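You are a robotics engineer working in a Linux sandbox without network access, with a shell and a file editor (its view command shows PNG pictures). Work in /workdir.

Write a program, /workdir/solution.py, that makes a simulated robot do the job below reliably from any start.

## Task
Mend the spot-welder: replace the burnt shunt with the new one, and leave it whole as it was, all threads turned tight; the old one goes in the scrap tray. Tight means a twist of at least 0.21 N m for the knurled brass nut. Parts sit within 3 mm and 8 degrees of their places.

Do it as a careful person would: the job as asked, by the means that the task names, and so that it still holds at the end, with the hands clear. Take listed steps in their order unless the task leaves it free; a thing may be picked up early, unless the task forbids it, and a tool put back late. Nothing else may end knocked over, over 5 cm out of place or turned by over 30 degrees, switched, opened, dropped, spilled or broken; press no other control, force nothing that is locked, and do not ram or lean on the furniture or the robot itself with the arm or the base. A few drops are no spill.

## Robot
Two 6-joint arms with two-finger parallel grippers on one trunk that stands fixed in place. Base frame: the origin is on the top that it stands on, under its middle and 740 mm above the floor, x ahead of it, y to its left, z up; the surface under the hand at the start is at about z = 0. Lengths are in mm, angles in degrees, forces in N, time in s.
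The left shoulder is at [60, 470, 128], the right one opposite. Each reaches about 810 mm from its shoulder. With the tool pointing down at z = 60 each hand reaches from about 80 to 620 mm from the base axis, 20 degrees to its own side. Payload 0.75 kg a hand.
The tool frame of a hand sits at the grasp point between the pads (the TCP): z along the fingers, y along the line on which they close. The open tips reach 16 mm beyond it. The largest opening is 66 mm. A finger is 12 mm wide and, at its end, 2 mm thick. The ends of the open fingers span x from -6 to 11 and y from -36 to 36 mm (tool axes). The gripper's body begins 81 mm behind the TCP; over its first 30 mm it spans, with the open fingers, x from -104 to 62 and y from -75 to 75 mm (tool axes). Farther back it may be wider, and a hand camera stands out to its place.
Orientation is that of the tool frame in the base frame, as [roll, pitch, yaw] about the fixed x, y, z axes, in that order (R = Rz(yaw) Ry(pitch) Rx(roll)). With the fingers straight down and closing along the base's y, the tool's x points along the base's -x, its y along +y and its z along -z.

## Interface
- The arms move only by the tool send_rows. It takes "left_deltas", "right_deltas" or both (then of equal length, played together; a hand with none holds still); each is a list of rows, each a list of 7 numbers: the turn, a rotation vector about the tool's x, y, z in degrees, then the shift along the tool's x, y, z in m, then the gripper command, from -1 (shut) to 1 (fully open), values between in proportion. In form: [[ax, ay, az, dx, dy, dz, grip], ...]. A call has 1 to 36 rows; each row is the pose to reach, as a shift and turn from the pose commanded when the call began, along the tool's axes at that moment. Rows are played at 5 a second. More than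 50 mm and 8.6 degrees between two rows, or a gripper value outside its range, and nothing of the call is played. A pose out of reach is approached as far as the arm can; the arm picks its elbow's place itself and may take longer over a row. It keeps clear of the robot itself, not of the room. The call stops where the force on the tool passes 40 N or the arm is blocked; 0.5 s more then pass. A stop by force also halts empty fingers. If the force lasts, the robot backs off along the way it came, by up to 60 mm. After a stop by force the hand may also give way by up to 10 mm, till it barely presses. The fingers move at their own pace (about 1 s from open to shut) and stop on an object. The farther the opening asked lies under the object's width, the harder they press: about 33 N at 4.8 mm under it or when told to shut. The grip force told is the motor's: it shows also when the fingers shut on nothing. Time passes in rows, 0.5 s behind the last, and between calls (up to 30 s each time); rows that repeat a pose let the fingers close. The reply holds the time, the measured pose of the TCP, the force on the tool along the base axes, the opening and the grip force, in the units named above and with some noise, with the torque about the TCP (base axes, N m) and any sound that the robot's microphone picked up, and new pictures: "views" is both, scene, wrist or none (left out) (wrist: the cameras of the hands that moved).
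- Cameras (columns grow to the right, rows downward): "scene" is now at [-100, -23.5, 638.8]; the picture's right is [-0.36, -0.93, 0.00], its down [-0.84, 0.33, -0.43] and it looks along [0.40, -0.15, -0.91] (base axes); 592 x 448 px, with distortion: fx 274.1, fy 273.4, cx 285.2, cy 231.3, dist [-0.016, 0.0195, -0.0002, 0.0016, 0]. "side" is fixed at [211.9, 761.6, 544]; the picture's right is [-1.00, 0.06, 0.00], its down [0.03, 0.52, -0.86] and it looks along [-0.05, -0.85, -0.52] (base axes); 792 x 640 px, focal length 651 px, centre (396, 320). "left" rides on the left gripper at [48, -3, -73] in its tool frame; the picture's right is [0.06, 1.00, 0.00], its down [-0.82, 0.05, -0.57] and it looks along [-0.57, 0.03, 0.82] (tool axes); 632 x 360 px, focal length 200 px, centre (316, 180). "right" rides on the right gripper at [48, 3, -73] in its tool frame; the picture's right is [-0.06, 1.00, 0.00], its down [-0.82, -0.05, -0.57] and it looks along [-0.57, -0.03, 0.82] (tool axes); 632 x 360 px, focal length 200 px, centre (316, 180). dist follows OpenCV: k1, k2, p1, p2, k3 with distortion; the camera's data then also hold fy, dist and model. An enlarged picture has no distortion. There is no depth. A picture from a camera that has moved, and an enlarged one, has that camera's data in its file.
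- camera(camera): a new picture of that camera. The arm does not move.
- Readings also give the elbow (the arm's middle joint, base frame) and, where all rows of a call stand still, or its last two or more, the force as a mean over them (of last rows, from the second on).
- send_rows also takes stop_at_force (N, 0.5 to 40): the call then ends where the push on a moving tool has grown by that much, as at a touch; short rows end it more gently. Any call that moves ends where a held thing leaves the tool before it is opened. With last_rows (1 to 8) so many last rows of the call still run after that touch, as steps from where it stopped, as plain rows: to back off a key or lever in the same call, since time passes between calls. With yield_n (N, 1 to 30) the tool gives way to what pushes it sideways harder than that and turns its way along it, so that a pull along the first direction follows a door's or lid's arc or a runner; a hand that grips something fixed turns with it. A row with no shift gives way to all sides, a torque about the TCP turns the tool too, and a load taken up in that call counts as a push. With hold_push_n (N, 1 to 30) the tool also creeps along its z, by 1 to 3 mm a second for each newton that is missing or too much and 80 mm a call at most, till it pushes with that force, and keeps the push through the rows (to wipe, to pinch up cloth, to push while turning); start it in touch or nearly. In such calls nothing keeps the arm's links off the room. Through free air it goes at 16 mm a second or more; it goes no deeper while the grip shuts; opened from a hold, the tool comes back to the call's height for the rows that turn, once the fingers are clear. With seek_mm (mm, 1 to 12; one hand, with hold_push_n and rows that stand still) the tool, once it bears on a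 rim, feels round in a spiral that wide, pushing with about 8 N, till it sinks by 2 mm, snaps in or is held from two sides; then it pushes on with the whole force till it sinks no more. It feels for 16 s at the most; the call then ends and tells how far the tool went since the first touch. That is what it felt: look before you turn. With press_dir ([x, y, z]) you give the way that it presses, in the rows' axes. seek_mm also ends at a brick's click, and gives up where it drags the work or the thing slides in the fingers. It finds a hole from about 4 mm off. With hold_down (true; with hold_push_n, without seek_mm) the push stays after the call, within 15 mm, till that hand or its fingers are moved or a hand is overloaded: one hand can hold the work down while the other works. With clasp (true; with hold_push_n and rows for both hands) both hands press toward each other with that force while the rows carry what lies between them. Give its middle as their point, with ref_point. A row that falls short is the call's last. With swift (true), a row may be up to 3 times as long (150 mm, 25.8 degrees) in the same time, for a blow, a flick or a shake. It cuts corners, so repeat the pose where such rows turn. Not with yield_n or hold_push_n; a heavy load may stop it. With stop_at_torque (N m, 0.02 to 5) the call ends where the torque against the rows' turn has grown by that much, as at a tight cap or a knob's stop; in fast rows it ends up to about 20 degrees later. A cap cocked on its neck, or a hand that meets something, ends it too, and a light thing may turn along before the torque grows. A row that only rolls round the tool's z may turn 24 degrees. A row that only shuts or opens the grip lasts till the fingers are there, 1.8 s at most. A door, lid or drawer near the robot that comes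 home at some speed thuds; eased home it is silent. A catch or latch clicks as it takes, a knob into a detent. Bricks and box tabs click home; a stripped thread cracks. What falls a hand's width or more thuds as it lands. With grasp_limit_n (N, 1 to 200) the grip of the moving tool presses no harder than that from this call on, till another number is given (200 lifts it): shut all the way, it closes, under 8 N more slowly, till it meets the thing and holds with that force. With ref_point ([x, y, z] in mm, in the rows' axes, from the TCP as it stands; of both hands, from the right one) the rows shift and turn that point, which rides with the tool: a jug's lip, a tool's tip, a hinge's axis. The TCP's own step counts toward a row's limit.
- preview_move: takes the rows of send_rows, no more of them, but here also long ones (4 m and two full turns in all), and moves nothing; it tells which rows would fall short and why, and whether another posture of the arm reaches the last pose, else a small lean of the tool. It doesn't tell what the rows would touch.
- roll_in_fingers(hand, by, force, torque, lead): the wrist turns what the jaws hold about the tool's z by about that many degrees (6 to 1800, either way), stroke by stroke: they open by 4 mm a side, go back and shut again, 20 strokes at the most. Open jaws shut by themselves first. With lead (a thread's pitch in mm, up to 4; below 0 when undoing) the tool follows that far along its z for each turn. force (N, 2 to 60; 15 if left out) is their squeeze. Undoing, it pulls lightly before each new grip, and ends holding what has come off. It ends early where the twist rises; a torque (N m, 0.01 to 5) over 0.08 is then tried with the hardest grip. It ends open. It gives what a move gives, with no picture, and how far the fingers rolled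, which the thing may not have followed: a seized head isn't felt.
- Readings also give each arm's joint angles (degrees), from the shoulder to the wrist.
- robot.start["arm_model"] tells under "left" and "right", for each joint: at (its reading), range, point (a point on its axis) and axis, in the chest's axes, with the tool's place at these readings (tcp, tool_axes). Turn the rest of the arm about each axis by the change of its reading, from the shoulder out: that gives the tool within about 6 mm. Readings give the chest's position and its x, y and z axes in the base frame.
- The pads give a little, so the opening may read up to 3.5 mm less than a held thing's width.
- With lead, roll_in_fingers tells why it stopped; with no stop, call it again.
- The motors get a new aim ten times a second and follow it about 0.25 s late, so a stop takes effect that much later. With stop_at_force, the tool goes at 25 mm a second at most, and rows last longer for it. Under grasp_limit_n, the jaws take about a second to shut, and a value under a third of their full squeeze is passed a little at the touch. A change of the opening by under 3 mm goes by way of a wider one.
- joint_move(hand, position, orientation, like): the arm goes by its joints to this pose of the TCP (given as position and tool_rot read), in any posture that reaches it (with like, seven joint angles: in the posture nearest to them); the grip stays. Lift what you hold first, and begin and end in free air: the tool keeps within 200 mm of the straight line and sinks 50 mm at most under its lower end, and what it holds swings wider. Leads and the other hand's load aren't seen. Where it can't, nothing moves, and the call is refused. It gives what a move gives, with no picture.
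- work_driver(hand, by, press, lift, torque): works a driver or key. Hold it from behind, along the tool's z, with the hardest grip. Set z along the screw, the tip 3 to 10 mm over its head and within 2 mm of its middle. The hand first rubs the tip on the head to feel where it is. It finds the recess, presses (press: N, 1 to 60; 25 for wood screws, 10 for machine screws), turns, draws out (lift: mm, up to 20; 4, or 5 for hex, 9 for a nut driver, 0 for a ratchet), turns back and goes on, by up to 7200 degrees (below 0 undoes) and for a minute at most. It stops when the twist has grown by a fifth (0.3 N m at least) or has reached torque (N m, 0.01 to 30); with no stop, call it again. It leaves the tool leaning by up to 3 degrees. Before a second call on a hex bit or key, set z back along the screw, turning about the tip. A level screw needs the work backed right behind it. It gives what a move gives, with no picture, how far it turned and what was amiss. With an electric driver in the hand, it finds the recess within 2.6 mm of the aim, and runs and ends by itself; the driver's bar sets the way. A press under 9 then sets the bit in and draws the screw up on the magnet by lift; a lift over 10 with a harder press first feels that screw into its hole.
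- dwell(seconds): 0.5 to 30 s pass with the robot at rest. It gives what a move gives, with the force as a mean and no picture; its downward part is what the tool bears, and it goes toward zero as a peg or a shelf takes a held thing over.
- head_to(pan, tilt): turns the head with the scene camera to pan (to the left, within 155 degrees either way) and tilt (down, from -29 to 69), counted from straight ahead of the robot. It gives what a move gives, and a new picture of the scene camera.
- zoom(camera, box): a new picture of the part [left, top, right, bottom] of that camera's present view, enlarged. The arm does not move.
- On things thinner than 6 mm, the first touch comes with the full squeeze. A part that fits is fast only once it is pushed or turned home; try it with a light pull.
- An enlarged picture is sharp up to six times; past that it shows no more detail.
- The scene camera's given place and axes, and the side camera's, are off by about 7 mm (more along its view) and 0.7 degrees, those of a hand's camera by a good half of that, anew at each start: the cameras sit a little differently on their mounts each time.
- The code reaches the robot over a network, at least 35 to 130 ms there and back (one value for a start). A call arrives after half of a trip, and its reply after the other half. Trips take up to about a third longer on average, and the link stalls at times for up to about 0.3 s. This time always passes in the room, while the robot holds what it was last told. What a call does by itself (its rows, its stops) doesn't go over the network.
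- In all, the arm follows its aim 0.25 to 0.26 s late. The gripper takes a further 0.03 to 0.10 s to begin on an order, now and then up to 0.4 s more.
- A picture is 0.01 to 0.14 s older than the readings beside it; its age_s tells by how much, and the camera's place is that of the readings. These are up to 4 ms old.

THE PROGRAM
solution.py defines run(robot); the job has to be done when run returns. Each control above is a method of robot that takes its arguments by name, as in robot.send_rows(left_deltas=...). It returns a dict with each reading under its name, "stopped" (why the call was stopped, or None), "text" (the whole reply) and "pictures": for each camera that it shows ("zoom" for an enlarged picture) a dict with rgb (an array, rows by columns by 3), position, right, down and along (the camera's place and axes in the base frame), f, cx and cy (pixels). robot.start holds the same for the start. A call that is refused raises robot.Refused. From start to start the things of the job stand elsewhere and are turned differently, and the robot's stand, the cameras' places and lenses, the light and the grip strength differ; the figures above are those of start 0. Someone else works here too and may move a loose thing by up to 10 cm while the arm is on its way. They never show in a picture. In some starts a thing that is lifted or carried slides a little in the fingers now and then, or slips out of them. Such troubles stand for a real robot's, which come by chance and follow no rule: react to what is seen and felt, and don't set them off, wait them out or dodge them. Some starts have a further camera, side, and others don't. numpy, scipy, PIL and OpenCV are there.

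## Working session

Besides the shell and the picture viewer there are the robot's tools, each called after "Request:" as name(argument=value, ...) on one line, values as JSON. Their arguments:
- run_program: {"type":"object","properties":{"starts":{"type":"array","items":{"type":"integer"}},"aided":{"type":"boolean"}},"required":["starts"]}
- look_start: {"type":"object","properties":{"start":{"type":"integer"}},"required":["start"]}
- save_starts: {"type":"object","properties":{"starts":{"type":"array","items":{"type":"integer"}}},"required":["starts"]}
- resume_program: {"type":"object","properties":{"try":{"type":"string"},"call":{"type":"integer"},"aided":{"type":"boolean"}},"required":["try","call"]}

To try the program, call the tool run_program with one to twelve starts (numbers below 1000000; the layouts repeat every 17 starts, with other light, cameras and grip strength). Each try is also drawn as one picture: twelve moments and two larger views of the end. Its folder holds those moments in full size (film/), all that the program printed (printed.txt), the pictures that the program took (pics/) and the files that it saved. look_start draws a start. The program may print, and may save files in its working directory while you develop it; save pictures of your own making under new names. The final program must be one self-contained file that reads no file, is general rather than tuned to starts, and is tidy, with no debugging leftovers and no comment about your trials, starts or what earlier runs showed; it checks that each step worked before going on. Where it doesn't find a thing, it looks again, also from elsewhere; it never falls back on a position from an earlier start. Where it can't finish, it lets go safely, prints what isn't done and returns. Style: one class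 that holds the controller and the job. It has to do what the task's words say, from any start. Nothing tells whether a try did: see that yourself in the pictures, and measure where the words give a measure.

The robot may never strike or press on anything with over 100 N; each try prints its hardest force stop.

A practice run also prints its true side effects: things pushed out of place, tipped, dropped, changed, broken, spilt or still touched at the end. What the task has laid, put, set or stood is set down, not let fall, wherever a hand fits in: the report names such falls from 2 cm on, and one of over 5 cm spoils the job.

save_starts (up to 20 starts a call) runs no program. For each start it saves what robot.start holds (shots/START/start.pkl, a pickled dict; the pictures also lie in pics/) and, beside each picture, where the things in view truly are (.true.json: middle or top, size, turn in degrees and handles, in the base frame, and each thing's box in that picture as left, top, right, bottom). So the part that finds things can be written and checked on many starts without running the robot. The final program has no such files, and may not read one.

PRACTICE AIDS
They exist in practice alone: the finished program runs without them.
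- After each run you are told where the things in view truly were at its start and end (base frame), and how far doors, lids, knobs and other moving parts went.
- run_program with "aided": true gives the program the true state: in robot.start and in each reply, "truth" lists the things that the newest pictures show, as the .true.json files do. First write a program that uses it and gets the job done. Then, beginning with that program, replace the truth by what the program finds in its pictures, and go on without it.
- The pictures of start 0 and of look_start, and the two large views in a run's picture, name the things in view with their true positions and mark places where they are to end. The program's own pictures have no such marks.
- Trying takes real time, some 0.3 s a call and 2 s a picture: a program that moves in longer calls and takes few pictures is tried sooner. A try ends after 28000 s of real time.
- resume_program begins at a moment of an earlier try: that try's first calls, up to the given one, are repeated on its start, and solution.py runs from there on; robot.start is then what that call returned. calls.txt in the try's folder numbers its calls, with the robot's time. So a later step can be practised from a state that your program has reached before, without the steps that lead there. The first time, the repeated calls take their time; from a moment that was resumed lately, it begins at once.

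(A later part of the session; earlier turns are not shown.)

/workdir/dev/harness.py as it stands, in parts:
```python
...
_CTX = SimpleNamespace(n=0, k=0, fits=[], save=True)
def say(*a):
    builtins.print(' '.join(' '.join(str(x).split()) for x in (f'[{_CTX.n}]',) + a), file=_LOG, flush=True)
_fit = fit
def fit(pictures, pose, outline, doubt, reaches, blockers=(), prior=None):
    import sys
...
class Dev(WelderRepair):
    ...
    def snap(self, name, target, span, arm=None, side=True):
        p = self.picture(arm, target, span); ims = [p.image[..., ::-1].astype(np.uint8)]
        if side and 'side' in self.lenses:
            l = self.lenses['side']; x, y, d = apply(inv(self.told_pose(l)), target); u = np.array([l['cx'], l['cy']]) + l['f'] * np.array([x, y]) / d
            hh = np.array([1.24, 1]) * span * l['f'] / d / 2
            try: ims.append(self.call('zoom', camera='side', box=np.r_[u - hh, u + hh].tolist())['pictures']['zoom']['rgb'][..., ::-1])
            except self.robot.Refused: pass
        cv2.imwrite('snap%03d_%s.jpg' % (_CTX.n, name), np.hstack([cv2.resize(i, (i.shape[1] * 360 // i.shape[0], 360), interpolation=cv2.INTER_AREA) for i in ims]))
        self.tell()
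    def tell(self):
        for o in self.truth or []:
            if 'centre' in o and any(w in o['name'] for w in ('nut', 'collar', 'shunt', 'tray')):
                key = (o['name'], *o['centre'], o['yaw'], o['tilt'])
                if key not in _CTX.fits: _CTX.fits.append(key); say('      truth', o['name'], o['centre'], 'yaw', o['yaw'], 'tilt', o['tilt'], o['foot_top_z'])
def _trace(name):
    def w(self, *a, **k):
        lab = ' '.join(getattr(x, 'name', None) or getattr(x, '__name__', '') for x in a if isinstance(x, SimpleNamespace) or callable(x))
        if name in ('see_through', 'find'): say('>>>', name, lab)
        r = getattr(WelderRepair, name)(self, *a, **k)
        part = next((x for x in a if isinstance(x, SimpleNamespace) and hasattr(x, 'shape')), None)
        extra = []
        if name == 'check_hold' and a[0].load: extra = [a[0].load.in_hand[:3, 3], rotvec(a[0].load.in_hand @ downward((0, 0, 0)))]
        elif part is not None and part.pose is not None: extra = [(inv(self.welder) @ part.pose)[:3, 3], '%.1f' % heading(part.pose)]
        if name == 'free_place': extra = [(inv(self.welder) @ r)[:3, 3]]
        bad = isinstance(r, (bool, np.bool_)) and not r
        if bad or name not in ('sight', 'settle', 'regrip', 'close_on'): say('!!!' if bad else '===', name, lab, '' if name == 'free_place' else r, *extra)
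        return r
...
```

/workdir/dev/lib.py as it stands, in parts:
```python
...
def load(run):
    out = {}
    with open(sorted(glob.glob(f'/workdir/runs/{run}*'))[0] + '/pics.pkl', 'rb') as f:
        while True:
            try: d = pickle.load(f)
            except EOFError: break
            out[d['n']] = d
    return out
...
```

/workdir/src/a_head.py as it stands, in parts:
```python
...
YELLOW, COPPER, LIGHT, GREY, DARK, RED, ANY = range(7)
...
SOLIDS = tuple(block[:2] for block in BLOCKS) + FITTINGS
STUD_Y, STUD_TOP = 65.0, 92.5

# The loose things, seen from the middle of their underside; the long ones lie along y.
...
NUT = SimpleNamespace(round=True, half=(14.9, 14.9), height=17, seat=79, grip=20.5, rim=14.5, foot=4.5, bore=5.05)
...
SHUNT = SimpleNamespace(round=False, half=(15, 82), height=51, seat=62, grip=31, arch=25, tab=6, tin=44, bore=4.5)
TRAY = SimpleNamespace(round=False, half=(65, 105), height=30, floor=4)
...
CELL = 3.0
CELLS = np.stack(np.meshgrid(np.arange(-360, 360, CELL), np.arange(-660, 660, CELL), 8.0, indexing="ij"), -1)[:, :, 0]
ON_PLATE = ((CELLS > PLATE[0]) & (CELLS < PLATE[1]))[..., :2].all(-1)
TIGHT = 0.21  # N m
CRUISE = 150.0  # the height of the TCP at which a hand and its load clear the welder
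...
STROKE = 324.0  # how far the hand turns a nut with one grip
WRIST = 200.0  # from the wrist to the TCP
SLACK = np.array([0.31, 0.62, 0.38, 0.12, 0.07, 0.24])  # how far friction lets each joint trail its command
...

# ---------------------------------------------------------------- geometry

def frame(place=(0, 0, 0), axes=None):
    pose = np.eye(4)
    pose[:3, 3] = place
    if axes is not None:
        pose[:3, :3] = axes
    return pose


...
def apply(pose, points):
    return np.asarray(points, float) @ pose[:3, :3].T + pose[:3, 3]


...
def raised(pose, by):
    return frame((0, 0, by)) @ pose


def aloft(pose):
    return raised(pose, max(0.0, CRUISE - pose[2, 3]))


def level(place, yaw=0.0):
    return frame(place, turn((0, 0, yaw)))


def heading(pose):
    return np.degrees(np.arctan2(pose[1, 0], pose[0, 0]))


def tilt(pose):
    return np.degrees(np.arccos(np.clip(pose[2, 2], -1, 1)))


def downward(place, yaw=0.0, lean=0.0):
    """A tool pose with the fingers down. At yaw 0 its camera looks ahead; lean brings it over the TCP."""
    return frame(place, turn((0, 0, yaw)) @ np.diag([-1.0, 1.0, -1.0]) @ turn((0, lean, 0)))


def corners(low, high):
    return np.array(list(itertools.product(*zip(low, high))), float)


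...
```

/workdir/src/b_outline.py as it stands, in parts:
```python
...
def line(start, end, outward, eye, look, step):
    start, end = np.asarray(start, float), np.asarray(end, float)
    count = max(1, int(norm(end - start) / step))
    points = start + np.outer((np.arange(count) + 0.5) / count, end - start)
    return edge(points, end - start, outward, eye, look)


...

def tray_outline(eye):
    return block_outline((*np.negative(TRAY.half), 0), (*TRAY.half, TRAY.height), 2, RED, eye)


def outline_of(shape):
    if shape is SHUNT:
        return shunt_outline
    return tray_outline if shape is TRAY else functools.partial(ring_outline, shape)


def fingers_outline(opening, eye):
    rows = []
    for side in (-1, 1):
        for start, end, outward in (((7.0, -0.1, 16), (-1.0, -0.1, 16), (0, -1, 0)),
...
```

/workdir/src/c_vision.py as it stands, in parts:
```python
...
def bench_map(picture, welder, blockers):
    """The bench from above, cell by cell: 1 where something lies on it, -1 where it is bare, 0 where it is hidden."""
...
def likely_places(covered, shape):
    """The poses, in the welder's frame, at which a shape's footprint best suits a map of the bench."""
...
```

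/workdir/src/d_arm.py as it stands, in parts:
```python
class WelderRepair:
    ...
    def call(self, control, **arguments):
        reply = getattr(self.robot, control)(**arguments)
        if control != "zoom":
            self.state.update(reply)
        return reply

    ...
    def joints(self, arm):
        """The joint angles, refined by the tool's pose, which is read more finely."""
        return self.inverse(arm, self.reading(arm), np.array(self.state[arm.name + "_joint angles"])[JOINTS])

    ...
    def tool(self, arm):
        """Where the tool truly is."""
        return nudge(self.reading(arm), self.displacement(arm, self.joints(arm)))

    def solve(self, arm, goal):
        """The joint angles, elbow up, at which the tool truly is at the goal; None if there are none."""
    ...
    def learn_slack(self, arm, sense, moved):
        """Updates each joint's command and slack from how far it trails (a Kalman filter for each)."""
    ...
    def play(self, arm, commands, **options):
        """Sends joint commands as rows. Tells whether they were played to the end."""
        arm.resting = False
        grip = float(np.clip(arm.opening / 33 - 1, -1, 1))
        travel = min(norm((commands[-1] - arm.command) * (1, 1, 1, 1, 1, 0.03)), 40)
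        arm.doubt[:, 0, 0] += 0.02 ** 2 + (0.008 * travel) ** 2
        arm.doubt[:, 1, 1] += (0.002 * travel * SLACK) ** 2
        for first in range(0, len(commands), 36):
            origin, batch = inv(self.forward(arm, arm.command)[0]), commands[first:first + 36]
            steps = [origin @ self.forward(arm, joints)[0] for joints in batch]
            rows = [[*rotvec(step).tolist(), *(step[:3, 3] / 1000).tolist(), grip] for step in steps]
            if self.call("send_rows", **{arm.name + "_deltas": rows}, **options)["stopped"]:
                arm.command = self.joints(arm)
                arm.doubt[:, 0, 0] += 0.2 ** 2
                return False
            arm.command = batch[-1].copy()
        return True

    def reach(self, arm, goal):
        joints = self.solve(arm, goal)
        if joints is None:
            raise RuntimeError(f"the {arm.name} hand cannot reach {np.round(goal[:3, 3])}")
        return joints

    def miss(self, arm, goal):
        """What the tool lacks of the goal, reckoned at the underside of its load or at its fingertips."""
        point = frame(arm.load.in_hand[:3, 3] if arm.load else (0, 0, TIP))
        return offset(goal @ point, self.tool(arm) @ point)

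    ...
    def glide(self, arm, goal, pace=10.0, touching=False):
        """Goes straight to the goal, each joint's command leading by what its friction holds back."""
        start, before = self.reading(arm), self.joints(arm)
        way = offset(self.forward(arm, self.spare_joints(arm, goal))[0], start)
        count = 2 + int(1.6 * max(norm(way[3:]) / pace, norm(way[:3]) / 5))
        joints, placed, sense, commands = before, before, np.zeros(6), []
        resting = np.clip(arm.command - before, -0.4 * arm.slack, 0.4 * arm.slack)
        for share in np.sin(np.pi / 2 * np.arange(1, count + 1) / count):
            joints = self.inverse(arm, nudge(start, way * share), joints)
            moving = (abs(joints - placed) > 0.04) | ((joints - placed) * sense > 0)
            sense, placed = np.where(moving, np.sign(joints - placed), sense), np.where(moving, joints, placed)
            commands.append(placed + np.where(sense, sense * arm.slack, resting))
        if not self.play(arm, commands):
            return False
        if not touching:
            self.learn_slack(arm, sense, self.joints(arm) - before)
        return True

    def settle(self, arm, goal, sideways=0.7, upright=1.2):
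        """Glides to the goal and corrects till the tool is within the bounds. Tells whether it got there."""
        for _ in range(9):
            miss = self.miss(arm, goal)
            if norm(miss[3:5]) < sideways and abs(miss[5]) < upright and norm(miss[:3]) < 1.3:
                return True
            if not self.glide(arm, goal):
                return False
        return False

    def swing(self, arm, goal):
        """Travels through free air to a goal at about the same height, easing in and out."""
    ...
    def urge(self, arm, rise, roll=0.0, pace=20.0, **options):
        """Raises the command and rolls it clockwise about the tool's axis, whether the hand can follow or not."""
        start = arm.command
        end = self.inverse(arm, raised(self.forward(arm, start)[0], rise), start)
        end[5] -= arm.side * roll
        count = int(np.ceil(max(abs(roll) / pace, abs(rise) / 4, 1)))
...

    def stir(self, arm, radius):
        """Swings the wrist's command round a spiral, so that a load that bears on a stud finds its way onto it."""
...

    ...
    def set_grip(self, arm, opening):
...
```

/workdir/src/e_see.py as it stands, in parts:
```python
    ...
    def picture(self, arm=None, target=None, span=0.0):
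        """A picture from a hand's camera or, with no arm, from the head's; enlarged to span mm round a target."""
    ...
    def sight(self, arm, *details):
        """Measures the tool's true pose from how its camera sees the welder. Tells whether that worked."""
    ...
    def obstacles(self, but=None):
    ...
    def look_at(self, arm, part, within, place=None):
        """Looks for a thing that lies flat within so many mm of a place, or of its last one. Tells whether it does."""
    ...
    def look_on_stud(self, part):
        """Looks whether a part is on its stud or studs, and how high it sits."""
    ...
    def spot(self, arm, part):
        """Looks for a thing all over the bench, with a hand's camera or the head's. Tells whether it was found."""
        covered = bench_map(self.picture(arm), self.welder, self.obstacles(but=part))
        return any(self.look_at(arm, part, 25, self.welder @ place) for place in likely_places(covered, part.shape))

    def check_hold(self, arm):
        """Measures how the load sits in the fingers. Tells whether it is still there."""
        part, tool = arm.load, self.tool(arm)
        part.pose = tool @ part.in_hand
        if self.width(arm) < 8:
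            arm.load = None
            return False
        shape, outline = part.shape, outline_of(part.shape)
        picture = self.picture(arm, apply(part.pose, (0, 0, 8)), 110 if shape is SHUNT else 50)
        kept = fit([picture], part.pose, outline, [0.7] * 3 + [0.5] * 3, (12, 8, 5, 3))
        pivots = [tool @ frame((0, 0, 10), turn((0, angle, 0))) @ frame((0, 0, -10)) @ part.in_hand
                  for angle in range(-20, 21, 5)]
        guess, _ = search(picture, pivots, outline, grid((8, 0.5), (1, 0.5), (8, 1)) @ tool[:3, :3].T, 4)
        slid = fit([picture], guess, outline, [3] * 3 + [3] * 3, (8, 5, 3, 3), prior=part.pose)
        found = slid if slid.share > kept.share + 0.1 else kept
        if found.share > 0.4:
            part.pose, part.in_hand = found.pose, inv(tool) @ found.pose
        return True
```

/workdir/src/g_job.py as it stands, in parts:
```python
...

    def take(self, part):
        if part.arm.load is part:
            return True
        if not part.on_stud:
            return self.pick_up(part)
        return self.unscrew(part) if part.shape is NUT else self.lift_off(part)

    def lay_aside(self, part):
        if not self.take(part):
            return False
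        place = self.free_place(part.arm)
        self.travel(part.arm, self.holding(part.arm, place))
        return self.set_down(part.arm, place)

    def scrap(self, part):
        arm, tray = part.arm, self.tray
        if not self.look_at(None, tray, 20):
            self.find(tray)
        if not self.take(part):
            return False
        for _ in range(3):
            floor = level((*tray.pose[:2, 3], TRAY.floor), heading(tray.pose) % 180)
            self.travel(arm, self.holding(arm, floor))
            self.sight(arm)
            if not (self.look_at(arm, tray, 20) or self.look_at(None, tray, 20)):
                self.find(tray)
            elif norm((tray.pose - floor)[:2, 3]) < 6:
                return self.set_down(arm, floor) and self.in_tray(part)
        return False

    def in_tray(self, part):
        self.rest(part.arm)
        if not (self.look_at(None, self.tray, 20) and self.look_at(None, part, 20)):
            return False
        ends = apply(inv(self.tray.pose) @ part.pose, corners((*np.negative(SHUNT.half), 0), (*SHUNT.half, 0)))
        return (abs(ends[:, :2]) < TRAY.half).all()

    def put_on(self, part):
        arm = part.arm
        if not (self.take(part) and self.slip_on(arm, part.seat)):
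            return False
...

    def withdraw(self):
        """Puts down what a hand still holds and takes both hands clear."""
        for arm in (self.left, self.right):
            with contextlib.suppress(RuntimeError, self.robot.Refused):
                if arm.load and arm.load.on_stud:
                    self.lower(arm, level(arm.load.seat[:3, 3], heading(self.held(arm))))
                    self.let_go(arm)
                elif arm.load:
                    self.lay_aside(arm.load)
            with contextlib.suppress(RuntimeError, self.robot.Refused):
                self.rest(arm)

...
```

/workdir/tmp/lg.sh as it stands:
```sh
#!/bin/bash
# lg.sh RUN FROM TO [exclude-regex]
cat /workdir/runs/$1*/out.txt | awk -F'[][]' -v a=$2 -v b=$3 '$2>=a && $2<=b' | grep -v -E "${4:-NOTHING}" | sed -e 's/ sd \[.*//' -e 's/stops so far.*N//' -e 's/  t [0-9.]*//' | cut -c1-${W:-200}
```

```bash
cd /workdir && python3 - <<'E'
p='src/b_outline.py'; s=open(p).read()
a=s.index("def tray_outline"); b=s.index("def outline_of")
s=s[:a]+'''def tray_outline(eye):
    rows = []
    for axis, side in itertools.product((0, 1), (-1, 1)):
        outward, along = side * np.eye(3)[axis], np.eye(3)[1 - axis] * (TRAY.half[1 - axis] - 14)
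        if side * eye[axis] > TRAY.half[axis]:
            middle = outward * (TRAY.half[axis] - 2) + (0, 0, 2)
        else:
            middle = outward * TRAY.half[axis] + (0, 0, TRAY.height)
        rows.append(line(middle - along, middle + along, outward, eye, RED, 3.0))
    return np.vstack(rows)


'''+s[b:]
open(p,'w').write(s)

p='src/a_head.py'; s=open(p).read()
s=s.replace("# ---------------------------------------------------------------- geometry\n",'''def expect(condition, trouble):
    """Ends the step at hand unless all is well."""
    if not condition:
        raise RuntimeError(trouble)


# ---------------------------------------------------------------- geometry
''')
open(p,'w').write(s)

p='src/d_arm.py'; s=open(p).read()
s=s.replace('''            if self.call("send_rows", **{arm.name + "_deltas": rows}, **options)["stopped"]:
                arm.command = self.joints(arm)
                arm.doubt[:, 0, 0] += 0.2 ** 2
                return False
            arm.command = batch[-1].copy()
        return True
''','''            stopped = self.call("send_rows", **{arm.name + "_deltas": rows}, **options)["stopped"]
            arm.command = self.joints(arm) if stopped else batch[-1].copy()
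            arm.doubt[:, 0, 0] += 0.2 ** 2 * bool(stopped)
            if arm.load and ("left the tool" in str(stopped) or self.width(arm) < 4):
                part, part.pose, arm.load = arm.load, self.held(arm), None
                raise RuntimeError(f"the {part.name} slipped from the fingers")
            if stopped:
                return False
        return True
''')
s=s.replace('''        if joints is None:
            raise RuntimeError(f"the {arm.name} hand cannot reach {np.round(goal[:3, 3])}")
''','''        expect(joints is not None, f"the {arm.name} hand cannot reach its goal")
''')
s=s.replace('''        if not self.play(arm, commands):
            raise RuntimeError(f"the {arm.name} arm was stopped on its way: {self.state['stopped']}")
''','''        expect(self.play(arm, commands), f"the {arm.name} arm was stopped on its way")
''')
s=s.replace('''        if not self.play(arm, commands):
            return False
        if not touching:
            self.learn_slack(arm, sense, self.joints(arm) - before)
        return True
''','''        if not touching:
            expect(self.play(arm, commands), f"the {arm.name} hand met something")
            self.learn_slack(arm, sense, self.joints(arm) - before)
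        else:
            self.play(arm, commands)
''')
s=s.replace('''        """Glides to the goal and corrects till the tool is within the bounds. Tells whether it got there."""''','''        """Glides to the goal and corrects till the tool is within the bounds."""''')
s=s.replace('''                return True
            if not self.glide(arm, goal):
                return False
        return False
''','''                return
            self.glide(arm, goal)
        expect(norm(self.miss(arm, goal)[3:]) < 8, f"the {arm.name} hand does not come to its goal")
''')
open(p,'w').write(s)

p='src/e_see.py'; s=open(p).read()
s=s.replace('''        """Measures how the load sits in the fingers. Tells whether it is still there."""''','''        """Measures how the load sits in the fingers."""''')
s=s.replace('''        if self.width(arm) < 8:
            arm.load = None
            return False
''','')
s=s.replace('''inv(tool) @ found.pose
        return True
''','''inv(tool) @ found.pose
''')
s=s.replace('''        return any(self.look_at(arm, part, 25, self.welder @ place) for place in likely_places(covered, part.shape))
''','''        others = [other.pose for other in self.parts if other is not part and other.pose is not None]
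        places = (self.welder @ place for place in likely_places(covered, part.shape))
        return any(self.look_at(arm, part, 25, place) for place in places
                   if all(norm((place - other)[:3, 3]) > 25 for other in others))
''')
open(p,'w').write(s)
E
cat > src/f_hand.py <<'E'

    # ------------------------------------------------------------ handling

    def travel(self, arm, goal):
        """Rises clear of the welder and goes to a pose above the goal."""
        if self.tool(arm)[2, 3] < CRUISE - 8:
            self.glide(arm, aloft(self.tool(arm)))
        self.swing(arm, aloft(goal))

    def rest(self, arm):
        """Takes the arm out of the other's way and out of the head's view."""
        if not arm.resting:
            self.travel(arm, downward((280, 500 * arm.side, 240)))
            arm.resting = True

    def make_way_for(self, arm):
        self.rest(self.right if arm is self.left else self.left)

    def held(self, arm):
        """Where the load is."""
        return self.tool(arm) @ arm.load.in_hand

    @staticmethod
    def holding(arm, pose):
        """Where the tool has to be for its load to have this pose."""
        in_hand = arm.load.in_hand
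        if arm.load.shape.round and tilt(in_hand) > 176:
            in_hand = downward(in_hand[:3, 3])
        return pose @ inv(in_hand)

    def within_reach(self, arm, goal):
        """Whether the hand can work at a pose and come there from above, with some roll to spare."""
        postures = [self.solve(arm, pose) for pose in (goal, raised(aloft(goal), 20))]
        return all(joints is not None and abs(joints[5]) < 168 for joints in postures)

    def close_on(self, part, width):
        """Shuts the fingers on a part and makes sure that they hold something that wide."""
        arm = part.arm
        self.set_grip(arm, 0)
        if not -5 < self.width(arm) - width < 2.5:
            self.set_grip(arm, width + 12)
            raise RuntimeError(f"the fingers missed the {part.name}")
        arm.load, part.in_hand = part, inv(self.tool(arm)) @ part.pose

    def let_go(self, arm):
        arm.load.pose, arm.load = self.held(arm), None
        self.set_grip(arm, self.width(arm) + 12)

    def slide(self, arm, place, height, step):
        """Moves the load straight up or down to a height above a place, step by step, till something holds it back.

        Gives the height that it has come to.
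        """
        now, stalls = self.held(arm)[2, 3] - place[2, 3], 0
        sense, weight = np.sign(height - now), 2.5 * (arm.load.shape is SHUNT)
        for _ in range(40):
            resistance = -sense * (self.state[arm.name + "_ft_force"][2] + weight)
            if (height - now) * sense < 1.5 or stalls > 4 or resistance > (24, 12, 8)[min(stalls, 2)]:
                break
            aim = raised(place, now + sense * (step + 1.5 * stalls))
            self.glide(arm, self.holding(arm, aim), pace=2.5, touching=True)
            before, now = now, self.held(arm)[2, 3] - place[2, 3]
            stalls = stalls + 1 if (now - before) * sense < 1.0 else 0
        return now

    def lower(self, arm, place):
        """Lowers the load till it bears on something. Tells whether it then is at the place's height."""
        if self.held(arm)[2, 3] > place[2, 3] + 10:
            self.slide(arm, place, 7, 6)
        return self.slide(arm, place, -10, 3) < 5

    def set_down(self, arm, place):
        """Puts the load down on a place below it and lets go."""
        self.glide(arm, self.holding(arm, raised(place, 40)))
        self.sight(arm)
        self.check_hold(arm)
        self.settle(arm, self.holding(arm, raised(place, 11)), 2.0, 3.0)
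        expect(self.lower(arm, place), f"something is in the way of the {arm.load.name}")
        self.check_hold(arm)
        self.let_go(arm)

    def slip_on(self, part):
        """Puts the part in the hand over the end of its stud or studs."""
        arm, rim = part.arm, raised(part.seat, STUD_TOP - part.shape.seat)
        self.travel(arm, self.holding(arm, raised(rim, 20)))
        self.sight(arm, part.seat[:3, 3])
        for shift in ((0, 0), (0, 0), (1.5, 0), (-1.5, 0), (0, 1.5), (0, -1.5), (3, 0), (-3, 0)):
            self.check_hold(arm)
            self.settle(arm, self.holding(arm, raised(rim, 9)), 1.2, 2.0)
            self.sight(arm, part.seat[:3, 3])
            self.check_hold(arm)
            aim = frame((*shift, 0)) @ rim
            self.settle(arm, self.holding(arm, raised(aim, 3.5)), 0.55, 1.5)
            if self.slide(arm, aim, -5.5, 4.5) > -3:
                self.stir(arm, 4.0)
                self.slide(arm, aim, -5.5, 4.5)
            part.on_stud = self.held(arm)[2, 3] < STUD_TOP - 3
            if part.on_stud:
                return
        raise RuntimeError(f"the {part.name} does not go onto its stud")

    def free_place(self, arm):
        """The bare spot on the bench, in front of the welder, that is handiest for an arm."""
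        for _ in range(2):
            bare = (bench_map(self.picture(), self.welder, self.obstacles()) < 0) & ~ON_PLATE
            room = CELL * cv2.distanceTransform(cv2.medianBlur(bare.astype(np.uint8), 3), cv2.DIST_L2, 5)
            from_mast = norm(apply(self.welder, CELLS)[..., :2], axis=-1)
            cost = norm(CELLS - (-90, 150 * arm.side, 0), axis=-1) + 8 * np.maximum(60 - room, 0)
            usable = (room > 40) & (from_mast > 165) & (CELLS[..., 0] < -80) & (CELLS[..., 1] * arm.side > 30)
            for x, y, _ in CELLS[usable][np.argsort(cost[usable])][:2000:20]:
                place = self.welder @ level((x, y, 0))
                if self.within_reach(arm, place @ downward((0, 0, NUT.grip))):
                    return place
            self.rest(arm)
        raise RuntimeError("there is no room on the bench")

    def find(self, part):
        """Looks for a thing that may have left its place: on its stud, from the head and then from above."""
        arm = part.arm
        if part.seat is not None and part.pose is not None and norm((part.pose - part.seat)[:2, 3]) < 15:
            self.travel(arm, part.seat @ self.grasp_for(part, part.seat).pose)
            self.set_grip(arm, 66)
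            if self.look_on_stud(part):
                return
        self.rest(arm)
        if part.pose is not None and part.pose[2, 3] < 12 and self.look_at(None, part, 20):
            return
        part.pose = None
        if self.spot(None, part):
            return
        for x, y, yaw in ((-60, 230, 0), (60, 330, -60), (20, 120, -20), (-110, 120, -60)):
            view = self.welder @ downward((x, y * arm.side, 200), yaw * arm.side, 15)
            if self.solve(arm, view) is not None:
                self.travel(arm, view)
                self.sight(arm)
                if self.spot(arm, part):
                    return
        raise RuntimeError(f"the {part.name} is not to be seen")

    def grasp_for(self, part, place):
        """How to grip a part that lies at a place: the tool's pose in the part's frame, and the width between the pads.

        Each part is the same when turned round, so the grasp also tells which way it is taken to lie.
        """
        arm, shape = part.arm, part.shape
        if shape.round:
            holds = [(downward((0, 0, shape.grip)), 2 * shape.half[0])]
            yaws = [heading(self.welder) - heading(place) + yaw for yaw in (0, 30, -30, 60, -60, 90, -90)]
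        elif part is self.burnt:
            holds = [(downward((0, 0, shape.height - 5), 90 * arm.side, 20) @ frame((0, 0, -8)), 2 * shape.half[0])]
            yaws = [0, 180]
        else:
            holds = [(downward((0, 0, shape.grip), 0, lean), 2 * shape.arch) for lean in (0, -8, -16, -24)]
            toward_welder = apply(inv(place), self.welder[:3, 3])[0] > 0
            yaws = [0, 180] if toward_welder else [180, 0]
        for (pose, width), yaw in itertools.product(holds, yaws):
            turned = place @ level((0, 0, 0), yaw)
            if self.within_reach(arm, part.seat @ pose) and self.within_reach(arm, turned @ pose):
                return SimpleNamespace(pose=pose, width=width, place=turned)
        raise RuntimeError(f"the {part.name} is out of reach")

    def pick_up(self, part):
        """Takes a part from the bench."""
        arm, grasp = part.arm, self.grasp_for(part, part.pose)
        part.pose = grasp.place
        self.travel(arm, part.pose @ grasp.pose)
        self.set_grip(arm, grasp.width + 15)
        self.glide(arm, raised(part.pose @ grasp.pose, 65))
        self.sight(arm)
        expect(self.look_at(arm, part, 20), f"the {part.name} is not where it was")
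        self.settle(arm, raised(part.pose @ grasp.pose, 45), 2.5, 5)
        self.settle(arm, raised(part.pose @ grasp.pose, 18), 1.5, 3)
        self.look_at(arm, part, 4)
        self.settle(arm, part.pose @ grasp.pose, 0.9)
        self.close_on(part, grasp.width)
        self.glide(arm, raised(self.tool(arm), 15), pace=4)

    def lift_off(self, part):
        """Draws a collar or a shunt off its stud or studs."""
        arm, grasp = part.arm, self.grasp_for(part, part.seat)
        self.travel(arm, part.seat @ grasp.pose)
        self.set_grip(arm, grasp.width + 13)
        self.sight(arm)
        self.settle(arm, raised(part.seat @ grasp.pose, 16), 1.5, 3)
        self.sight(arm)
        self.settle(arm, part.seat @ grasp.pose, 0.9)
        part.pose = part.seat
        self.close_on(part, grasp.width)
        expect(self.draw_off(part, part.seat), f"the {part.name} sticks on its stud")

    def draw_off(self, part, seat):
        """Pulls lightly on the part in the hand. Tells whether it came clear of its stud."""
        stud = STUD_TOP - seat[2, 3]
        part.on_stud = self.slide(part.arm, seat, stud + 7, 6) < stud + 3
        return not part.on_stud

    # ------------------------------------------------------------ threads

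    @staticmethod
    def stroke_left(arm, sense):
        """How far the hand can still roll clockwise (sense 1) or the other way (sense -1, then below 0)."""
        return arm.side * arm.command[5] + sense * STROKE / 2

    def twist(self, arm):
        return self.state[arm.name + "_torque"][2]

    def regrip(self, nut, height, sense):
        """Winds the open hand back for a full stroke in that sense, and grips the nut at that height."""
        arm = nut.arm
        if arm.load:
            self.let_go(arm)
        self.urge(arm, 0, self.stroke_left(arm, -sense))
        nut.pose = level((*nut.seat[:2, 3], height), heading(self.tool(arm)) + 180)
        self.settle(arm, nut.pose @ downward((0, 0, NUT.grip)), 1.1, 1.5)
        self.close_on(nut, 2 * NUT.half[0])

    def nut_height(self, nut):
        """Brings the open hand over a nut and measures how high it sits on its stud."""
        arm, above = nut.arm, nut.seat @ downward((0, 0, 48))
        if arm.load:
            self.let_go(arm)
        self.travel(arm, above)
        self.set_grip(arm, 2 * NUT.half[0] + 12)
        self.sight(arm)
        self.settle(arm, above, 1.5, 3)
        expect(self.look_on_stud(nut), f"the {nut.name} is not on its stud")
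        return nut.pose[2, 3]

    def unscrew(self, nut):
        """Turns a nut till it comes off its stud."""
        arm, height = nut.arm, self.nut_height(nut)
        for _ in range(12):
            self.regrip(nut, height, -1)
            self.urge(arm, 4, -STROKE)
            height = min(height + LEAD, THREAD_END)
            if height > THREAD_END - LEAD and self.draw_off(nut, level(nut.seat[:3, 3], heading(self.held(arm)))):
                return
        raise RuntimeError(f"the {nut.name} does not come off")

    def screw_down(self, nut):
        """Turns a nut that sits on its stud till the twist rises. Gives what the wrist reads while it turns freely."""
        arm, height, running = nut.arm, self.nut_height(nut), []
        for _ in range(10):
            self.regrip(nut, height, 1)
            height = max(height - LEAD, NUT.seat)
            if not self.urge(arm, -3, STROKE, 18 if height > NUT.seat + 1.5 else 4.5, stop_at_torque=0.25):
                return max(np.median(running), 0.05) if running else 0.12
            running.append(self.twist(arm))
        raise RuntimeError(f"the {nut.name} does not run down its thread")

    def tighten(self, nut):
        """Screws a nut home and tightens it, a degree at a time. Gives the twist that it took."""
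        friction, twists, best = self.screw_down(nut), [], 0.0
        while best < 1.6 * TIGHT and len(twists) < 12:
            self.urge(nut.arm, 0, 1)
            twists.append(self.twist(nut.arm) - friction)
            best = max(best, sum(twists[-3:]) / 3)
        return best
E
python3 - <<'E'
p='/workdir/src/g_job.py'; s=open(p).read()
a=s.index("    def take(self"); b=s.index("    def withdraw")
s=s[:a]+'''    def take(self, part):
        """Gets a part into the hand, from wherever it is."""
        if not part.arm.load:
            if not part.on_stud:
                self.pick_up(part)
            elif part.shape is NUT:
                self.unscrew(part)
            else:
                self.lift_off(part)
        self.check_hold(part.arm)

    def lay_aside(self, part):
        self.take(part)
        place = self.free_place(part.arm)
        self.travel(part.arm, self.holding(part.arm, place))
        self.set_down(part.arm, place)

    def scrap(self, part):
        arm, tray = part.arm, self.tray
        if not self.look_at(None, tray, 20):
            self.find(tray)
        self.take(part)
        self.travel(arm, self.holding(arm, level((*tray.pose[:2, 3], 100), heading(tray.pose) % 180)))
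        expect(self.look_at(arm, tray, 20) or self.look_at(None, tray, 20), "the scrap tray is not where it was")
        self.set_down(arm, level((*tray.pose[:2, 3], TRAY.floor), heading(tray.pose) % 180))
        self.rest(arm)
        expect(self.look_at(None, tray, 20) and self.look_at(None, part, 20), f"the {part.name} is not where it was put")
        ends = apply(inv(tray.pose) @ part.pose, corners((*np.negative(SHUNT.half), 0), (*SHUNT.half, 0)))
        expect((abs(ends[:, :2]) < TRAY.half).all(), f"the {part.name} is not inside the tray")

    def put_on(self, part):
        arm = part.arm
        self.take(part)
        self.slip_on(part)
        if not self.lower(arm, part.seat):
            self.stir(arm, 3.0)
            self.lower(arm, part.seat)
        self.let_go(arm)
        self.glide(arm, raised(self.tool(arm), 35))
        expect(self.look_on_stud(part) and part.pose[2, 3] < part.shape.seat + 2.5, f"the {part.name} is not seated")

    def screw_on(self, nut):
        if not nut.on_stud:
            self.take(nut)
            self.slip_on(nut)
            self.urge(nut.arm, -2, self.stroke_left(nut.arm, 1))
        nut.twist = self.tighten(nut)
        if self.nut_height(nut) > NUT.seat + 2.2:
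            self.unscrew(nut)
            raise RuntimeError(f"the {nut.name} binds before it is down")
        expect(nut.twist > 1.2 * TIGHT, f"the {nut.name} does not get tight")

    def see_through(self, action, part):
        """Does a step. Where it goes wrong, finds the part anew and starts over, unless the same keeps happening."""
        troubles = []
        while True:
            try:
                self.make_way_for(part.arm)
                if part.arm.load and part.on_stud:
                    self.let_go(part.arm)
                if troubles and not part.arm.load:
                    self.find(part)
                return action(part)
            except RuntimeError as trouble:
                troubles.append(str(trouble))
                if troubles.count(troubles[-1]) > 2:
                    raise
                print(f"Starting the step over, as {trouble}.")

'''+s[b:]
open(p,'w').write(s)
p='/workdir/src/a_head.py'; s=open(p).read()
s=s.replace("WRIST = 200.0","LEAD = 1.25 * STROKE / 360  # how far a nut runs along its thread in a stroke\nWRIST = 200.0")
s=s.replace("STUD_Y, STUD_TOP = 65.0, 92.5","STUD_Y, STUD_TOP = 65.0, 92.5\nTHREAD_END = 87.0  # the height at which a nut leaves its thread")
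open(p,'w').write(s)
p='/workdir/dev/harness.py'; s=open(p).read()
s=s.replace("_fit = fit\n","def print(*a):\n    builtins.print(f'[{_CTX.n}]', *a); say('PRINT !!!', *a)\n_fit = fit\n")
s=s.replace("        if name in ('see_through', 'find'): say('>>>', name, lab)\n","        if name in ('see_through', 'find'): say('>>>', name, lab)\n        if name == 'find': self.snap('find', apply(self.welder, (0, 60 * a[0].arm.side, 0)), 450)\n")
s=s.replace("'sight', 'settle', 'regrip', 'close_on'","'sight', 'settle', 'regrip', 'close_on', 'calibrate_mount'").replace(" in_tray "," ")
s=s.replace("            ims.append","            ims.append").replace("key = (o['name'], *o['centre'], o['yaw'], o['tilt'])","key = (o['name'], *o['centre'], o['yaw'] // 3, o['tilt'])")
open(p,'w').write(s)
E
dev/mk.sh job
```

```text
(no output)
```

Request:
run_program(starts=[102,103,104,105,106,107], aided=true)

```text
start 102: the program ran to its end; ended at 1100 s after 662 calls; force stops 0; side effects: none; picture: runs/017_start102/film.png
truly, at the start (base frame, mm): new shunt middle [88.0, 121.0, 26.0], turned -96.0 degrees; pressure collar middle [263.0, 105.0, 74.0], turned -90.0 degrees; pressure collar middle [263.0, -25.0, 74.0], turned -90.0 degrees; knurled brass nut middle [263.0, 105.0, 88.0], turned -90.0 degrees; knurled brass nut middle [263.0, -25.0, 88.0], turned -90.0 degrees; burnt shunt middle [263.0, 40.0, 88.0], turned -90.0 degrees; scrap tray top [303.0, -315.0, 4.0], turned -90.0 degrees; scrap tray middle [303.0, -315.0, 15.0], turned -90.0 degrees; leaflet middle [578.0, -45.0, 133.0], turned -103.0 degrees
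truly, at the end (base frame, mm): new shunt middle [263.0, 40.0, 88.0], turned -90.0 degrees; pressure collar middle [264.0, 105.0, 73.0], turned -89.0 degrees; pressure collar middle [263.0, -25.0, 73.0], turned -90.0 degrees; knurled brass nut middle [263.0, 105.0, 87.0], turned -112.0 degrees; knurled brass nut middle [263.0, -25.0, 87.0], turned 133.0 degrees; burnt shunt middle [304.0, -314.0, 30.0], turned 0.0 degrees; scrap tray top [303.0, -315.0, 4.0], turned -90.0 degrees; scrap tray middle [303.0, -315.0, 15.0], turned -90.0 degrees; mug middle [588.0, -430.0, 48.0], turned 50.0 degrees; dust mask middle [588.0, 510.0, 32.0], turned -70.0 degrees
[658] The welder is mended; the left nut took 0.40 N m, the right nut took 0.39 N m

start 103: the program ran to its end; ended at 1102 s after 667 calls; force stops 0; side effects: none; picture: runs/017_start103/film.png
truly, at the start (base frame, mm): new shunt middle [377.0, 236.0, 26.0], turned -43.0 degrees; pressure collar middle [263.0, 5.0, 74.0], turned -90.0 degrees; pressure collar middle [263.0, -125.0, 74.0], turned -90.0 degrees; knurled brass nut middle [263.0, 5.0, 88.0], turned -90.0 degrees; knurled brass nut middle [263.0, -125.0, 88.0], turned -90.0 degrees; burnt shunt middle [263.0, -60.0, 88.0], turned -90.0 degrees; scrap tray top [303.0, -415.0, 4.0], turned -90.0 degrees; scrap tray middle [303.0, -415.0, 15.0], turned -90.0 degrees; leaflet middle [568.0, -105.0, 133.0], turned -94.0 degrees; mug middle [588.0, -530.0, 48.0], turned 50.0 degrees
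truly, at the end (base frame, mm): new shunt middle [264.0, -60.0, 88.0], turned 90.0 degrees; pressure collar middle [263.0, 4.0, 73.0], turned -90.0 degrees; pressure collar middle [263.0, -125.0, 73.0], turned -90.0 degrees; knurled brass nut middle [263.0, 5.0, 87.0], turned -109.0 degrees; knurled brass nut middle [263.0, -125.0, 87.0], turned 139.0 degrees; burnt shunt middle [302.0, -415.0, 30.0], turned 0.0 degrees; scrap tray top [303.0, -415.0, 4.0], turned -90.0 degrees; scrap tray middle [303.0, -415.0, 15.0], turned -90.0 degrees; mug middle [588.0, -530.0, 48.0], turned 50.0 degrees; dust mask middle [588.0, 410.0, 32.0], turned -70.0 degrees
[662] The welder is mended; the left nut took 0.35 N m, the right nut took 0.36 N m

start 104: the program ran to its end; ended at 818 s after 556 calls; force stops 0; side effects: none; picture: runs/017_start104/film.png
truly, at the start (base frame, mm): new shunt middle [282.0, 305.0, 26.0], turned -151.0 degrees; pressure collar middle [263.0, 5.0, 74.0], turned -90.0 degrees; pressure collar middle [263.0, -125.0, 74.0], turned -90.0 degrees; knurled brass nut middle [263.0, 5.0, 88.0], turned -90.0 degrees; knurled brass nut middle [263.0, -125.0, 88.0], turned -90.0 degrees; burnt shunt middle [263.0, -60.0, 88.0], turned -90.0 degrees; scrap tray top [303.0, -415.0, 4.0], turned -90.0 degrees; scrap tray middle [303.0, -415.0, 15.0], turned -90.0 degrees; leaflet middle [575.0, 37.0, 133.0], turned -103.0 degrees; mug middle [588.0, -530.0, 48.0], turned 50.0 degrees
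truly, at the end (base frame, mm): new shunt middle [263.0, -59.0, 88.0], turned -90.0 degrees; pressure collar middle [263.0, 4.0, 74.0], turned -90.0 degrees; pressure collar middle [263.0, -124.0, 74.0], turned -90.0 degrees; knurled brass nut middle [148.0, 88.0, 9.0], turned -80.0 degrees; knurled brass nut middle [147.0, -209.0, 9.0], turned 152.0 degrees; burnt shunt middle [304.0, -414.0, 30.0], turned 0.0 degrees; scrap tray top [303.0, -415.0, 4.0], turned -90.0 degrees; scrap tray middle [303.0, -415.0, 15.0], turned -90.0 degrees; mug middle [588.0, -530.0, 48.0], turned 50.0 degrees; dust mask middle [588.0, 410.0, 32.0], turned -70.0 degrees
[434] Starting the step over, as the right collar is not seated.
[478] Starting the step over, as the right collar is not to be seen.
[515] Starting the step over, as the right collar is not to be seen.
[553] Giving up, as the right collar is not to be seen. Not done: put on the right collar, screw on the right nut, screw on the left nut.

start 105: the program ran to its end; ended at 1212 s after 733 calls; force stops 0; side effects: none; picture: runs/017_start105/film.png
truly, at the start (base frame, mm): new shunt middle [379.0, 278.0, 26.0], turned 20.0 degrees; pressure collar middle [263.0, 5.0, 74.0], turned -90.0 degrees; pressure collar middle [263.0, -125.0, 74.0], turned -90.0 degrees; knurled brass nut middle [263.0, 5.0, 88.0], turned -90.0 degrees; knurled brass nut middle [263.0, -125.0, 88.0], turned -90.0 degrees; burnt shunt middle [263.0, -60.0, 88.0], turned -90.0 degrees; scrap tray top [303.0, -415.0, 4.0], turned -90.0 degrees; leaflet middle [557.0, -189.0, 133.0], turned -91.0 degrees; scrap tray middle [303.0, -415.0, 15.0], turned -90.0 degrees
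truly, at the end (base frame, mm): new shunt middle [263.0, -61.0, 88.0], turned 90.0 degrees; pressure collar middle [263.0, 4.0, 73.0], turned -96.0 degrees; pressure collar middle [263.0, -124.0, 73.0], turned -91.0 degrees; knurled brass nut middle [263.0, 5.0, 87.0], turned -152.0 degrees; knurled brass nut middle [263.0, -125.0, 87.0], turned 130.0 degrees; burnt shunt middle [305.0, -414.0, 30.0], turned 0.0 degrees; scrap tray top [303.0, -415.0, 4.0], turned -90.0 degrees; scrap tray middle [303.0, -415.0, 15.0], turned -90.0 degrees; mug middle [588.0, -530.0, 48.0], turned 50.0 degrees; dust mask middle [588.0, 410.0, 32.0], turned -70.0 degrees; leaflet middle [557.0, -189.0, 133.0], turned -91.0 degrees
[379] Starting the step over, as the fingers missed the left collar.
[728] The welder is mended; the left nut took 0.27 N m, the right nut took 0.31 N m

start 106: the program ran to its end; ended at 466 s after 269 calls; force stops 0; side effects: none; picture: runs/017_start106/film.png
truly, at the start (base frame, mm): new shunt middle [318.0, 439.0, 26.0], turned 50.0 degrees; pressure collar middle [163.0, 105.0, 74.0], turned -90.0 degrees; pressure collar middle [163.0, -25.0, 74.0], turned -90.0 degrees; knurled brass nut middle [163.0, 105.0, 88.0], turned -90.0 degrees; knurled brass nut middle [163.0, -25.0, 88.0], turned -90.0 degrees; burnt shunt middle [163.0, 40.0, 88.0], turned -90.0 degrees; scrap tray top [203.0, -315.0, 4.0], turned -90.0 degrees; mug middle [488.0, -430.0, 48.0], turned 50.0 degrees; leaflet middle [470.0, -4.0, 133.0], turned -83.0 degrees; scrap tray middle [203.0, -315.0, 15.0], turned -90.0 degrees; dust mask middle [488.0, 510.0, 32.0], turned -70.0 degrees
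truly, at the end (base frame, mm): new shunt middle [318.0, 439.0, 26.0], turned 50.0 degrees; pressure collar middle [50.0, 269.0, 6.0], turned -91.0 degrees; pressure collar middle [-26.0, -166.0, 6.0], turned -90.0 degrees; knurled brass nut middle [46.0, 189.0, 9.0], turned -73.0 degrees; knurled brass nut middle [50.0, -158.0, 9.0], turned 132.0 degrees; burnt shunt middle [163.0, 40.0, 88.0], turned -90.0 degrees; scrap tray top [203.0, -315.0, 4.0], turned -90.0 degrees; mug middle [488.0, -430.0, 48.0], turned 50.0 degrees; dust mask middle [488.0, 510.0, 32.0], turned -70.0 degrees; scrap tray middle [203.0, -315.0, 15.0], turned -90.0 degrees
[263] Starting the step over, as the burnt shunt is out of reach.
[265] Starting the step over, as the burnt shunt is out of reach.
[267] Giving up, as the burnt shunt is out of reach. Not done: scrap the burnt shunt, put on the new shunt, put on the left collar, put on the right collar, screw on the right nut, screw on the left nut.

start 107: the program ran to its end; ended at 1185 s after 706 calls; force stops 0; side effects: none; picture: runs/017_start107/film.png
truly, at the start (base frame, mm): new shunt middle [279.0, 409.0, 26.0], turned -159.0 degrees; pressure collar middle [213.0, 105.0, 74.0], turned -90.0 degrees; pressure collar middle [213.0, -25.0, 74.0], turned -90.0 degrees; knurled brass nut middle [213.0, 105.0, 88.0], turned -90.0 degrees; knurled brass nut middle [213.0, -25.0, 88.0], turned -90.0 degrees; burnt shunt middle [213.0, 40.0, 88.0], turned -90.0 degrees; scrap tray top [253.0, -315.0, 4.0], turned -90.0 degrees; leaflet middle [521.0, 115.0, 133.0], turned -101.0 degrees; dust mask middle [538.0, 510.0, 32.0], turned -70.0 degrees; scrap tray middle [253.0, -315.0, 15.0], turned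 -90.0 degrees
truly, at the end (base frame, mm): new shunt middle [213.0, 39.0, 88.0], turned -90.0 degrees; pressure collar middle [213.0, 104.0, 73.0], turned -91.0 degrees; pressure collar middle [214.0, -24.0, 73.0], turned -90.0 degrees; knurled brass nut middle [213.0, 105.0, 87.0], turned 135.0 degrees; knurled brass nut middle [213.0, -25.0, 87.0], turned 116.0 degrees; burnt shunt middle [253.0, -314.0, 30.0], turned 0.0 degrees; scrap tray top [253.0, -315.0, 4.0], turned -90.0 degrees; scrap tray middle [253.0, -315.0, 15.0], turned -90.0 degrees; mug middle [538.0, -430.0, 48.0], turned 50.0 degrees; dust mask middle [538.0, 510.0, 32.0], turned -70.0 degrees
[702] The welder is mended; the left nut took 0.33 N m, the right nut took 0.35 N m
```

```bash
cd /workdir && grep -h -A1 'fit .* look_on_stud' runs/017_*/out.txt | grep -v '^--' | paste - - | sed -e 's/moved.*=== look_on_stud//' | sort -k8,9 | awk '{print $8,$9,$6,$7,$10,$(NF-1)}' | tr '\n' ';'; echo; W=170 tmp/lg.sh 017_start105 362 380 'fit .*sight|relax'; W=170 tmp/lg.sh 017_start105 700 730 'fit .*sight|relax|settle' | tail -24; ls runs/017_start104/*n434* runs/017_start105/*n37*
```

```text
left collar 0.63 79 True 68.18];left collar 0.68 85 True 68.87];left collar 0.80 99 True 68.66];left collar 0.69 86 True 68.22];left collar 0.77 95 True 68.93];left nut 0.59 75 True 79.99];left nut 0.70 88 True 79.55];left nut 0.75 95 True 79.65];left nut 0.82 103 True 79.24];left nut 0.87 110 True 79.64];left nut 0.65 82 True ];left nut 0.68 86 True 86.61];left nut 0.85 107 True ];left nut 0.72 91 True 87.35];left nut 0.69 87 True 79.61];left nut 0.79 99 True 86.28];left nut 0.85 106 True 79.15];left nut 0.65 82 True 79.49];left nut 0.65 82 True 80.28];new shunt 0.89 282 True 62.03];new shunt 0.91 283 True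 62.35];new shunt 0.90 284 True 61.87];new shunt 0.92 292 True 62.07];new shunt 0.90 274 True 61.94];right collar 0.56 70 True 71.05];right collar 0.62 77 True 68.51];right collar 0.82 102 True 68.69];right collar 0.53 66 True 69.06];right collar 0.75 94 True 68.26];right nut 0.63 80 True 80.99];right nut 0.74 93 True ];right nut 0.76 96 True 79.37];right nut 0.63 79 True 79.23];right nut 0.74 93 True 79.01];right nut 0.75 94 True 79.43];right nut 0.69 87 True 86.58];right nut 0.74 93 True 86.56];right nut 0.71 89 True 86.61];right nut 0.82 103 True 86.51];right nut 0.72 91 True ];right nut 0.87 109 True 79.49];right nut 0.70 88 True 79.03];right nut 0.83 104 True 79.38];moved [ 0.50 62 0.03 71.05];
[363] L set_grip<pick_up [-109.6 225.1 153.7] z [ 4. -3.6] F [0.4, -3.9, 0.4] Tz -0.06 w 41.6 0.1 q6 77.5 
[364] L glide<pick_up [-113.2 227.1 84.8] z [ 3. -2.5] F [-0.1, -1.5, 2.4] Tz -0.02 w 41.6 0.1 q6 78.4 
[366] fit 112 look_at share 0.73 91 moved [ 0.1 0.21 -0. 0.39 -0.23 -0.45]
[366] === look_at left left collar True [-113.12 227.13 -0.26] 0.1
[367] truth pressure collar [130.0, 238.0, 6.0] yaw -96.0 tilt 0 [0.0, 11.0]
[367] L glide<settle [-112.5 228.5 63.8] z [-0. -0.2] F [-2.1, 4.8, -1.0] Tz 0.01 w 41.6 0.1 q6 74.8 
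[368] L glide<settle [-112. 226.1 36.5] z [-0.1 -0.1] F [-0.2, -1.9, 2.2] Tz -0.02 w 41.6 0.1 q6 74.8 
[369] L glide<settle [-112.6 227.5 36.2] z [-0.2 0.3] F [-0.5, 0.2, 0.5] Tz -0.01 w 41.6 0.0 q6 74.8 
[370] fit 113 look_at share 0.00 0 moved [-0. -0. 0. -0. 0. 0.]
[370] !!! look_at left left collar False [-113.12 227.13 -0.26] 0.1
[371] L glide<settle [-112.9 228.5 17.5] z [-0.1 -0. ] F [-0.5, -1.6, 1.8] Tz -0.05 w 41.6 0.0 q6 74.8 
[372] L glide<settle [-113.6 226.8 16.9] z [-0.3 -0.5] F [0.2, -2.3, 0.7] Tz 0.03 w 41.6 0.0 q6 74.7 
[373] L glide<settle [-112.3 225.9 22.3] z [ 0.3 -1.1] F [0.6, -2.9, -2.9] Tz 0.08 w 41.6 0.1 q6 74.7 
[374] L glide<settle [-112.8 228.5 16.3] z [-0.1 -0. ] F [-1.7, 2.1, 3.4] Tz 0.02 w 41.6 0.2 q6 74.6 
[375] L glide<settle [-113.4 228. 19.4] z [-0.2 -0.3] F [-1.3, -1.6, -2.9] Tz 0.01 w 41.6 0.1 q6 74.5 
[377] L set_grip<close_on [-113.7 227.9 20.1] z [-0.3 -0.4] F [1.4, -3.9, -0.6] Tz -0.01 w 0.0 19.4 q6 74.3 
[379] L set_grip<close_on [-113.2 228.3 20.2] z [-0.1 -0.3] F [0.2, -1.4, -0.5] Tz -0.02 w 39.0 0.0 q6 74.3 
[379] PRINT !!! Starting the step over, as the fingers missed the left collar.
[379] >>> find left collar
[705] L urge<tighten [-0.1 65.3 98.8] z [ 0.4 -0.1] F [0.3, -0.8, 0.0] Tz 0.19 w 29.1 32.8 q6 97.6 
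[706] truth knurled brass nut [263.0, 5.0, 87.0] yaw -151.0 tilt 0 [79.0, 96.0]
[706] L urge<tighten [-0.1 65.3 98.9] z [ 0.3 -0.1] F [-0.2, -1.6, 0.4] Tz 0.4 w 29.1 32.9 q6 96.9 
[707] L urge<tighten [-0.2 65.3 98.9] z [ 0.2 -0.2] F [-0.2, -1.8, 0.1] Tz 0.34 w 29.1 33.0 q6 96.1 
[708] L urge<tighten [-0.1 65.4 98.9] z [ 0.4 -0.1] F [0.5, -3.9, 1.5] Tz 0.37 w 29.1 33.0 q6 95.1 
[709] L urge<tighten [-0.2 65.3 98.9] z [ 0.2 -0.1] F [1.7, -7.3, 5.0] Tz 0.34 w 29.1 32.8 q6 93.7 
[710] L urge<tighten [-0.1 65.3 98.9] z [ 0.3 -0.2] F [0.1, 0.4, 0.0] Tz 0.34 w 29.1 33.2 q6 92.9 
[711] L urge<tighten [ 0. 65.4 98.9] z [ 0.3 -0.2] F [-0.5, 0.8, 0.7] Tz 0.29 w 29.1 32.9 q6 92.1 
[712] L urge<tighten [ 0.2 65.5 98.9] z [ 0.2 -0.2] F [-0.9, 1.2, 0.7] Tz 0.28 w 28.8 32.9 q6 90.5 
[713] L urge<tighten [ 0.3 65.6 98.9] z [ 0.4 -0.1] F [0.0, -1.4, -0.5] Tz 0.25 w 28.8 32.8 q6 89.9 
[714] L urge<tighten [ 0.2 65.4 98.9] z [ 0.3 -0.1] F [2.7, -3.5, 3.0] Tz 0.27 w 28.8 33.1 q6 88.8 
[715] L urge<tighten [ 0.2 65.5 98.9] z [ 0.3 -0.2] F [-0.7, 1.4, 0.0] Tz 0.25 w 28.8 33.0 q6 87.8 
[716] L urge<tighten [ 0.2 65.5 98.9] z [ 0.3 -0.1] F [-1.8, 4.6, -1.2] Tz 0.26 w 28.8 33.0 q6 87.0 
[716] === tighten left nut 0.27 [ 0. 65. 79.53] 93.7
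[718] L set_grip<let_go [ 0.2 65.5 98.9] z [ 0.3 -0.1] F [0.9, -1.5, 0.2] Tz -0.09 w 40.6 0.0 q6 87.3 
[719] L glide<travel [ -0.2 66.3 148.7] z [0.3 0. ] F [0.0, 2.3, -3.8] Tz 0.06 w 40.6 0.0 q6 87.5 
[720] L swing<travel [ -1.1 66.2 151.1] z [-0. 0.1] F [-4.1, 8.4, -3.2] Tz 0.1 w 40.6 0.0 q6 68.7 
[722] L set_grip<nut_height [ -1.1 66.6 151.3] z [-0. 0.2] F [-3.0, 5.7, -1.5] Tz -0.04 w 41.6 0.2 q6 68.8 
[728] fit 197 look_on_stud share 0.65 82 moved [-0.04 -0.07 0. -0.37 0.06 1.28]
[728] === look_on_stud left nut True [-0.37 65.06 80.28] 0.1
[728] === see_through screw_on left nut None [-0.37 65.06 80.28] 0.1
[728] PRINT !!! The welder is mended; the left nut took 0.27 N m, the right nut took 0.31 N m
[729] L glide<travel [ -0.2 64.6 148.5] z [-0.2 0.8] F [-3.5, 8.6, -1.8] Tz 0.05 w 41.6 0.1 q6 67.7 
[730] L swing<travel [ 28.4 560.2 237.2] z [ 0. -1.5] F [3.3, -0.2, 2.6] Tz 0.04 w 41.6 0.1 q6 -7.0 
runs/017_start104/fit143_0_n434_look_on_stud.jpg
runs/017_start105/fit031_0_n37_look_on_stud.jpg
runs/017_start105/fit113_0_n370_look_at.jpg
```

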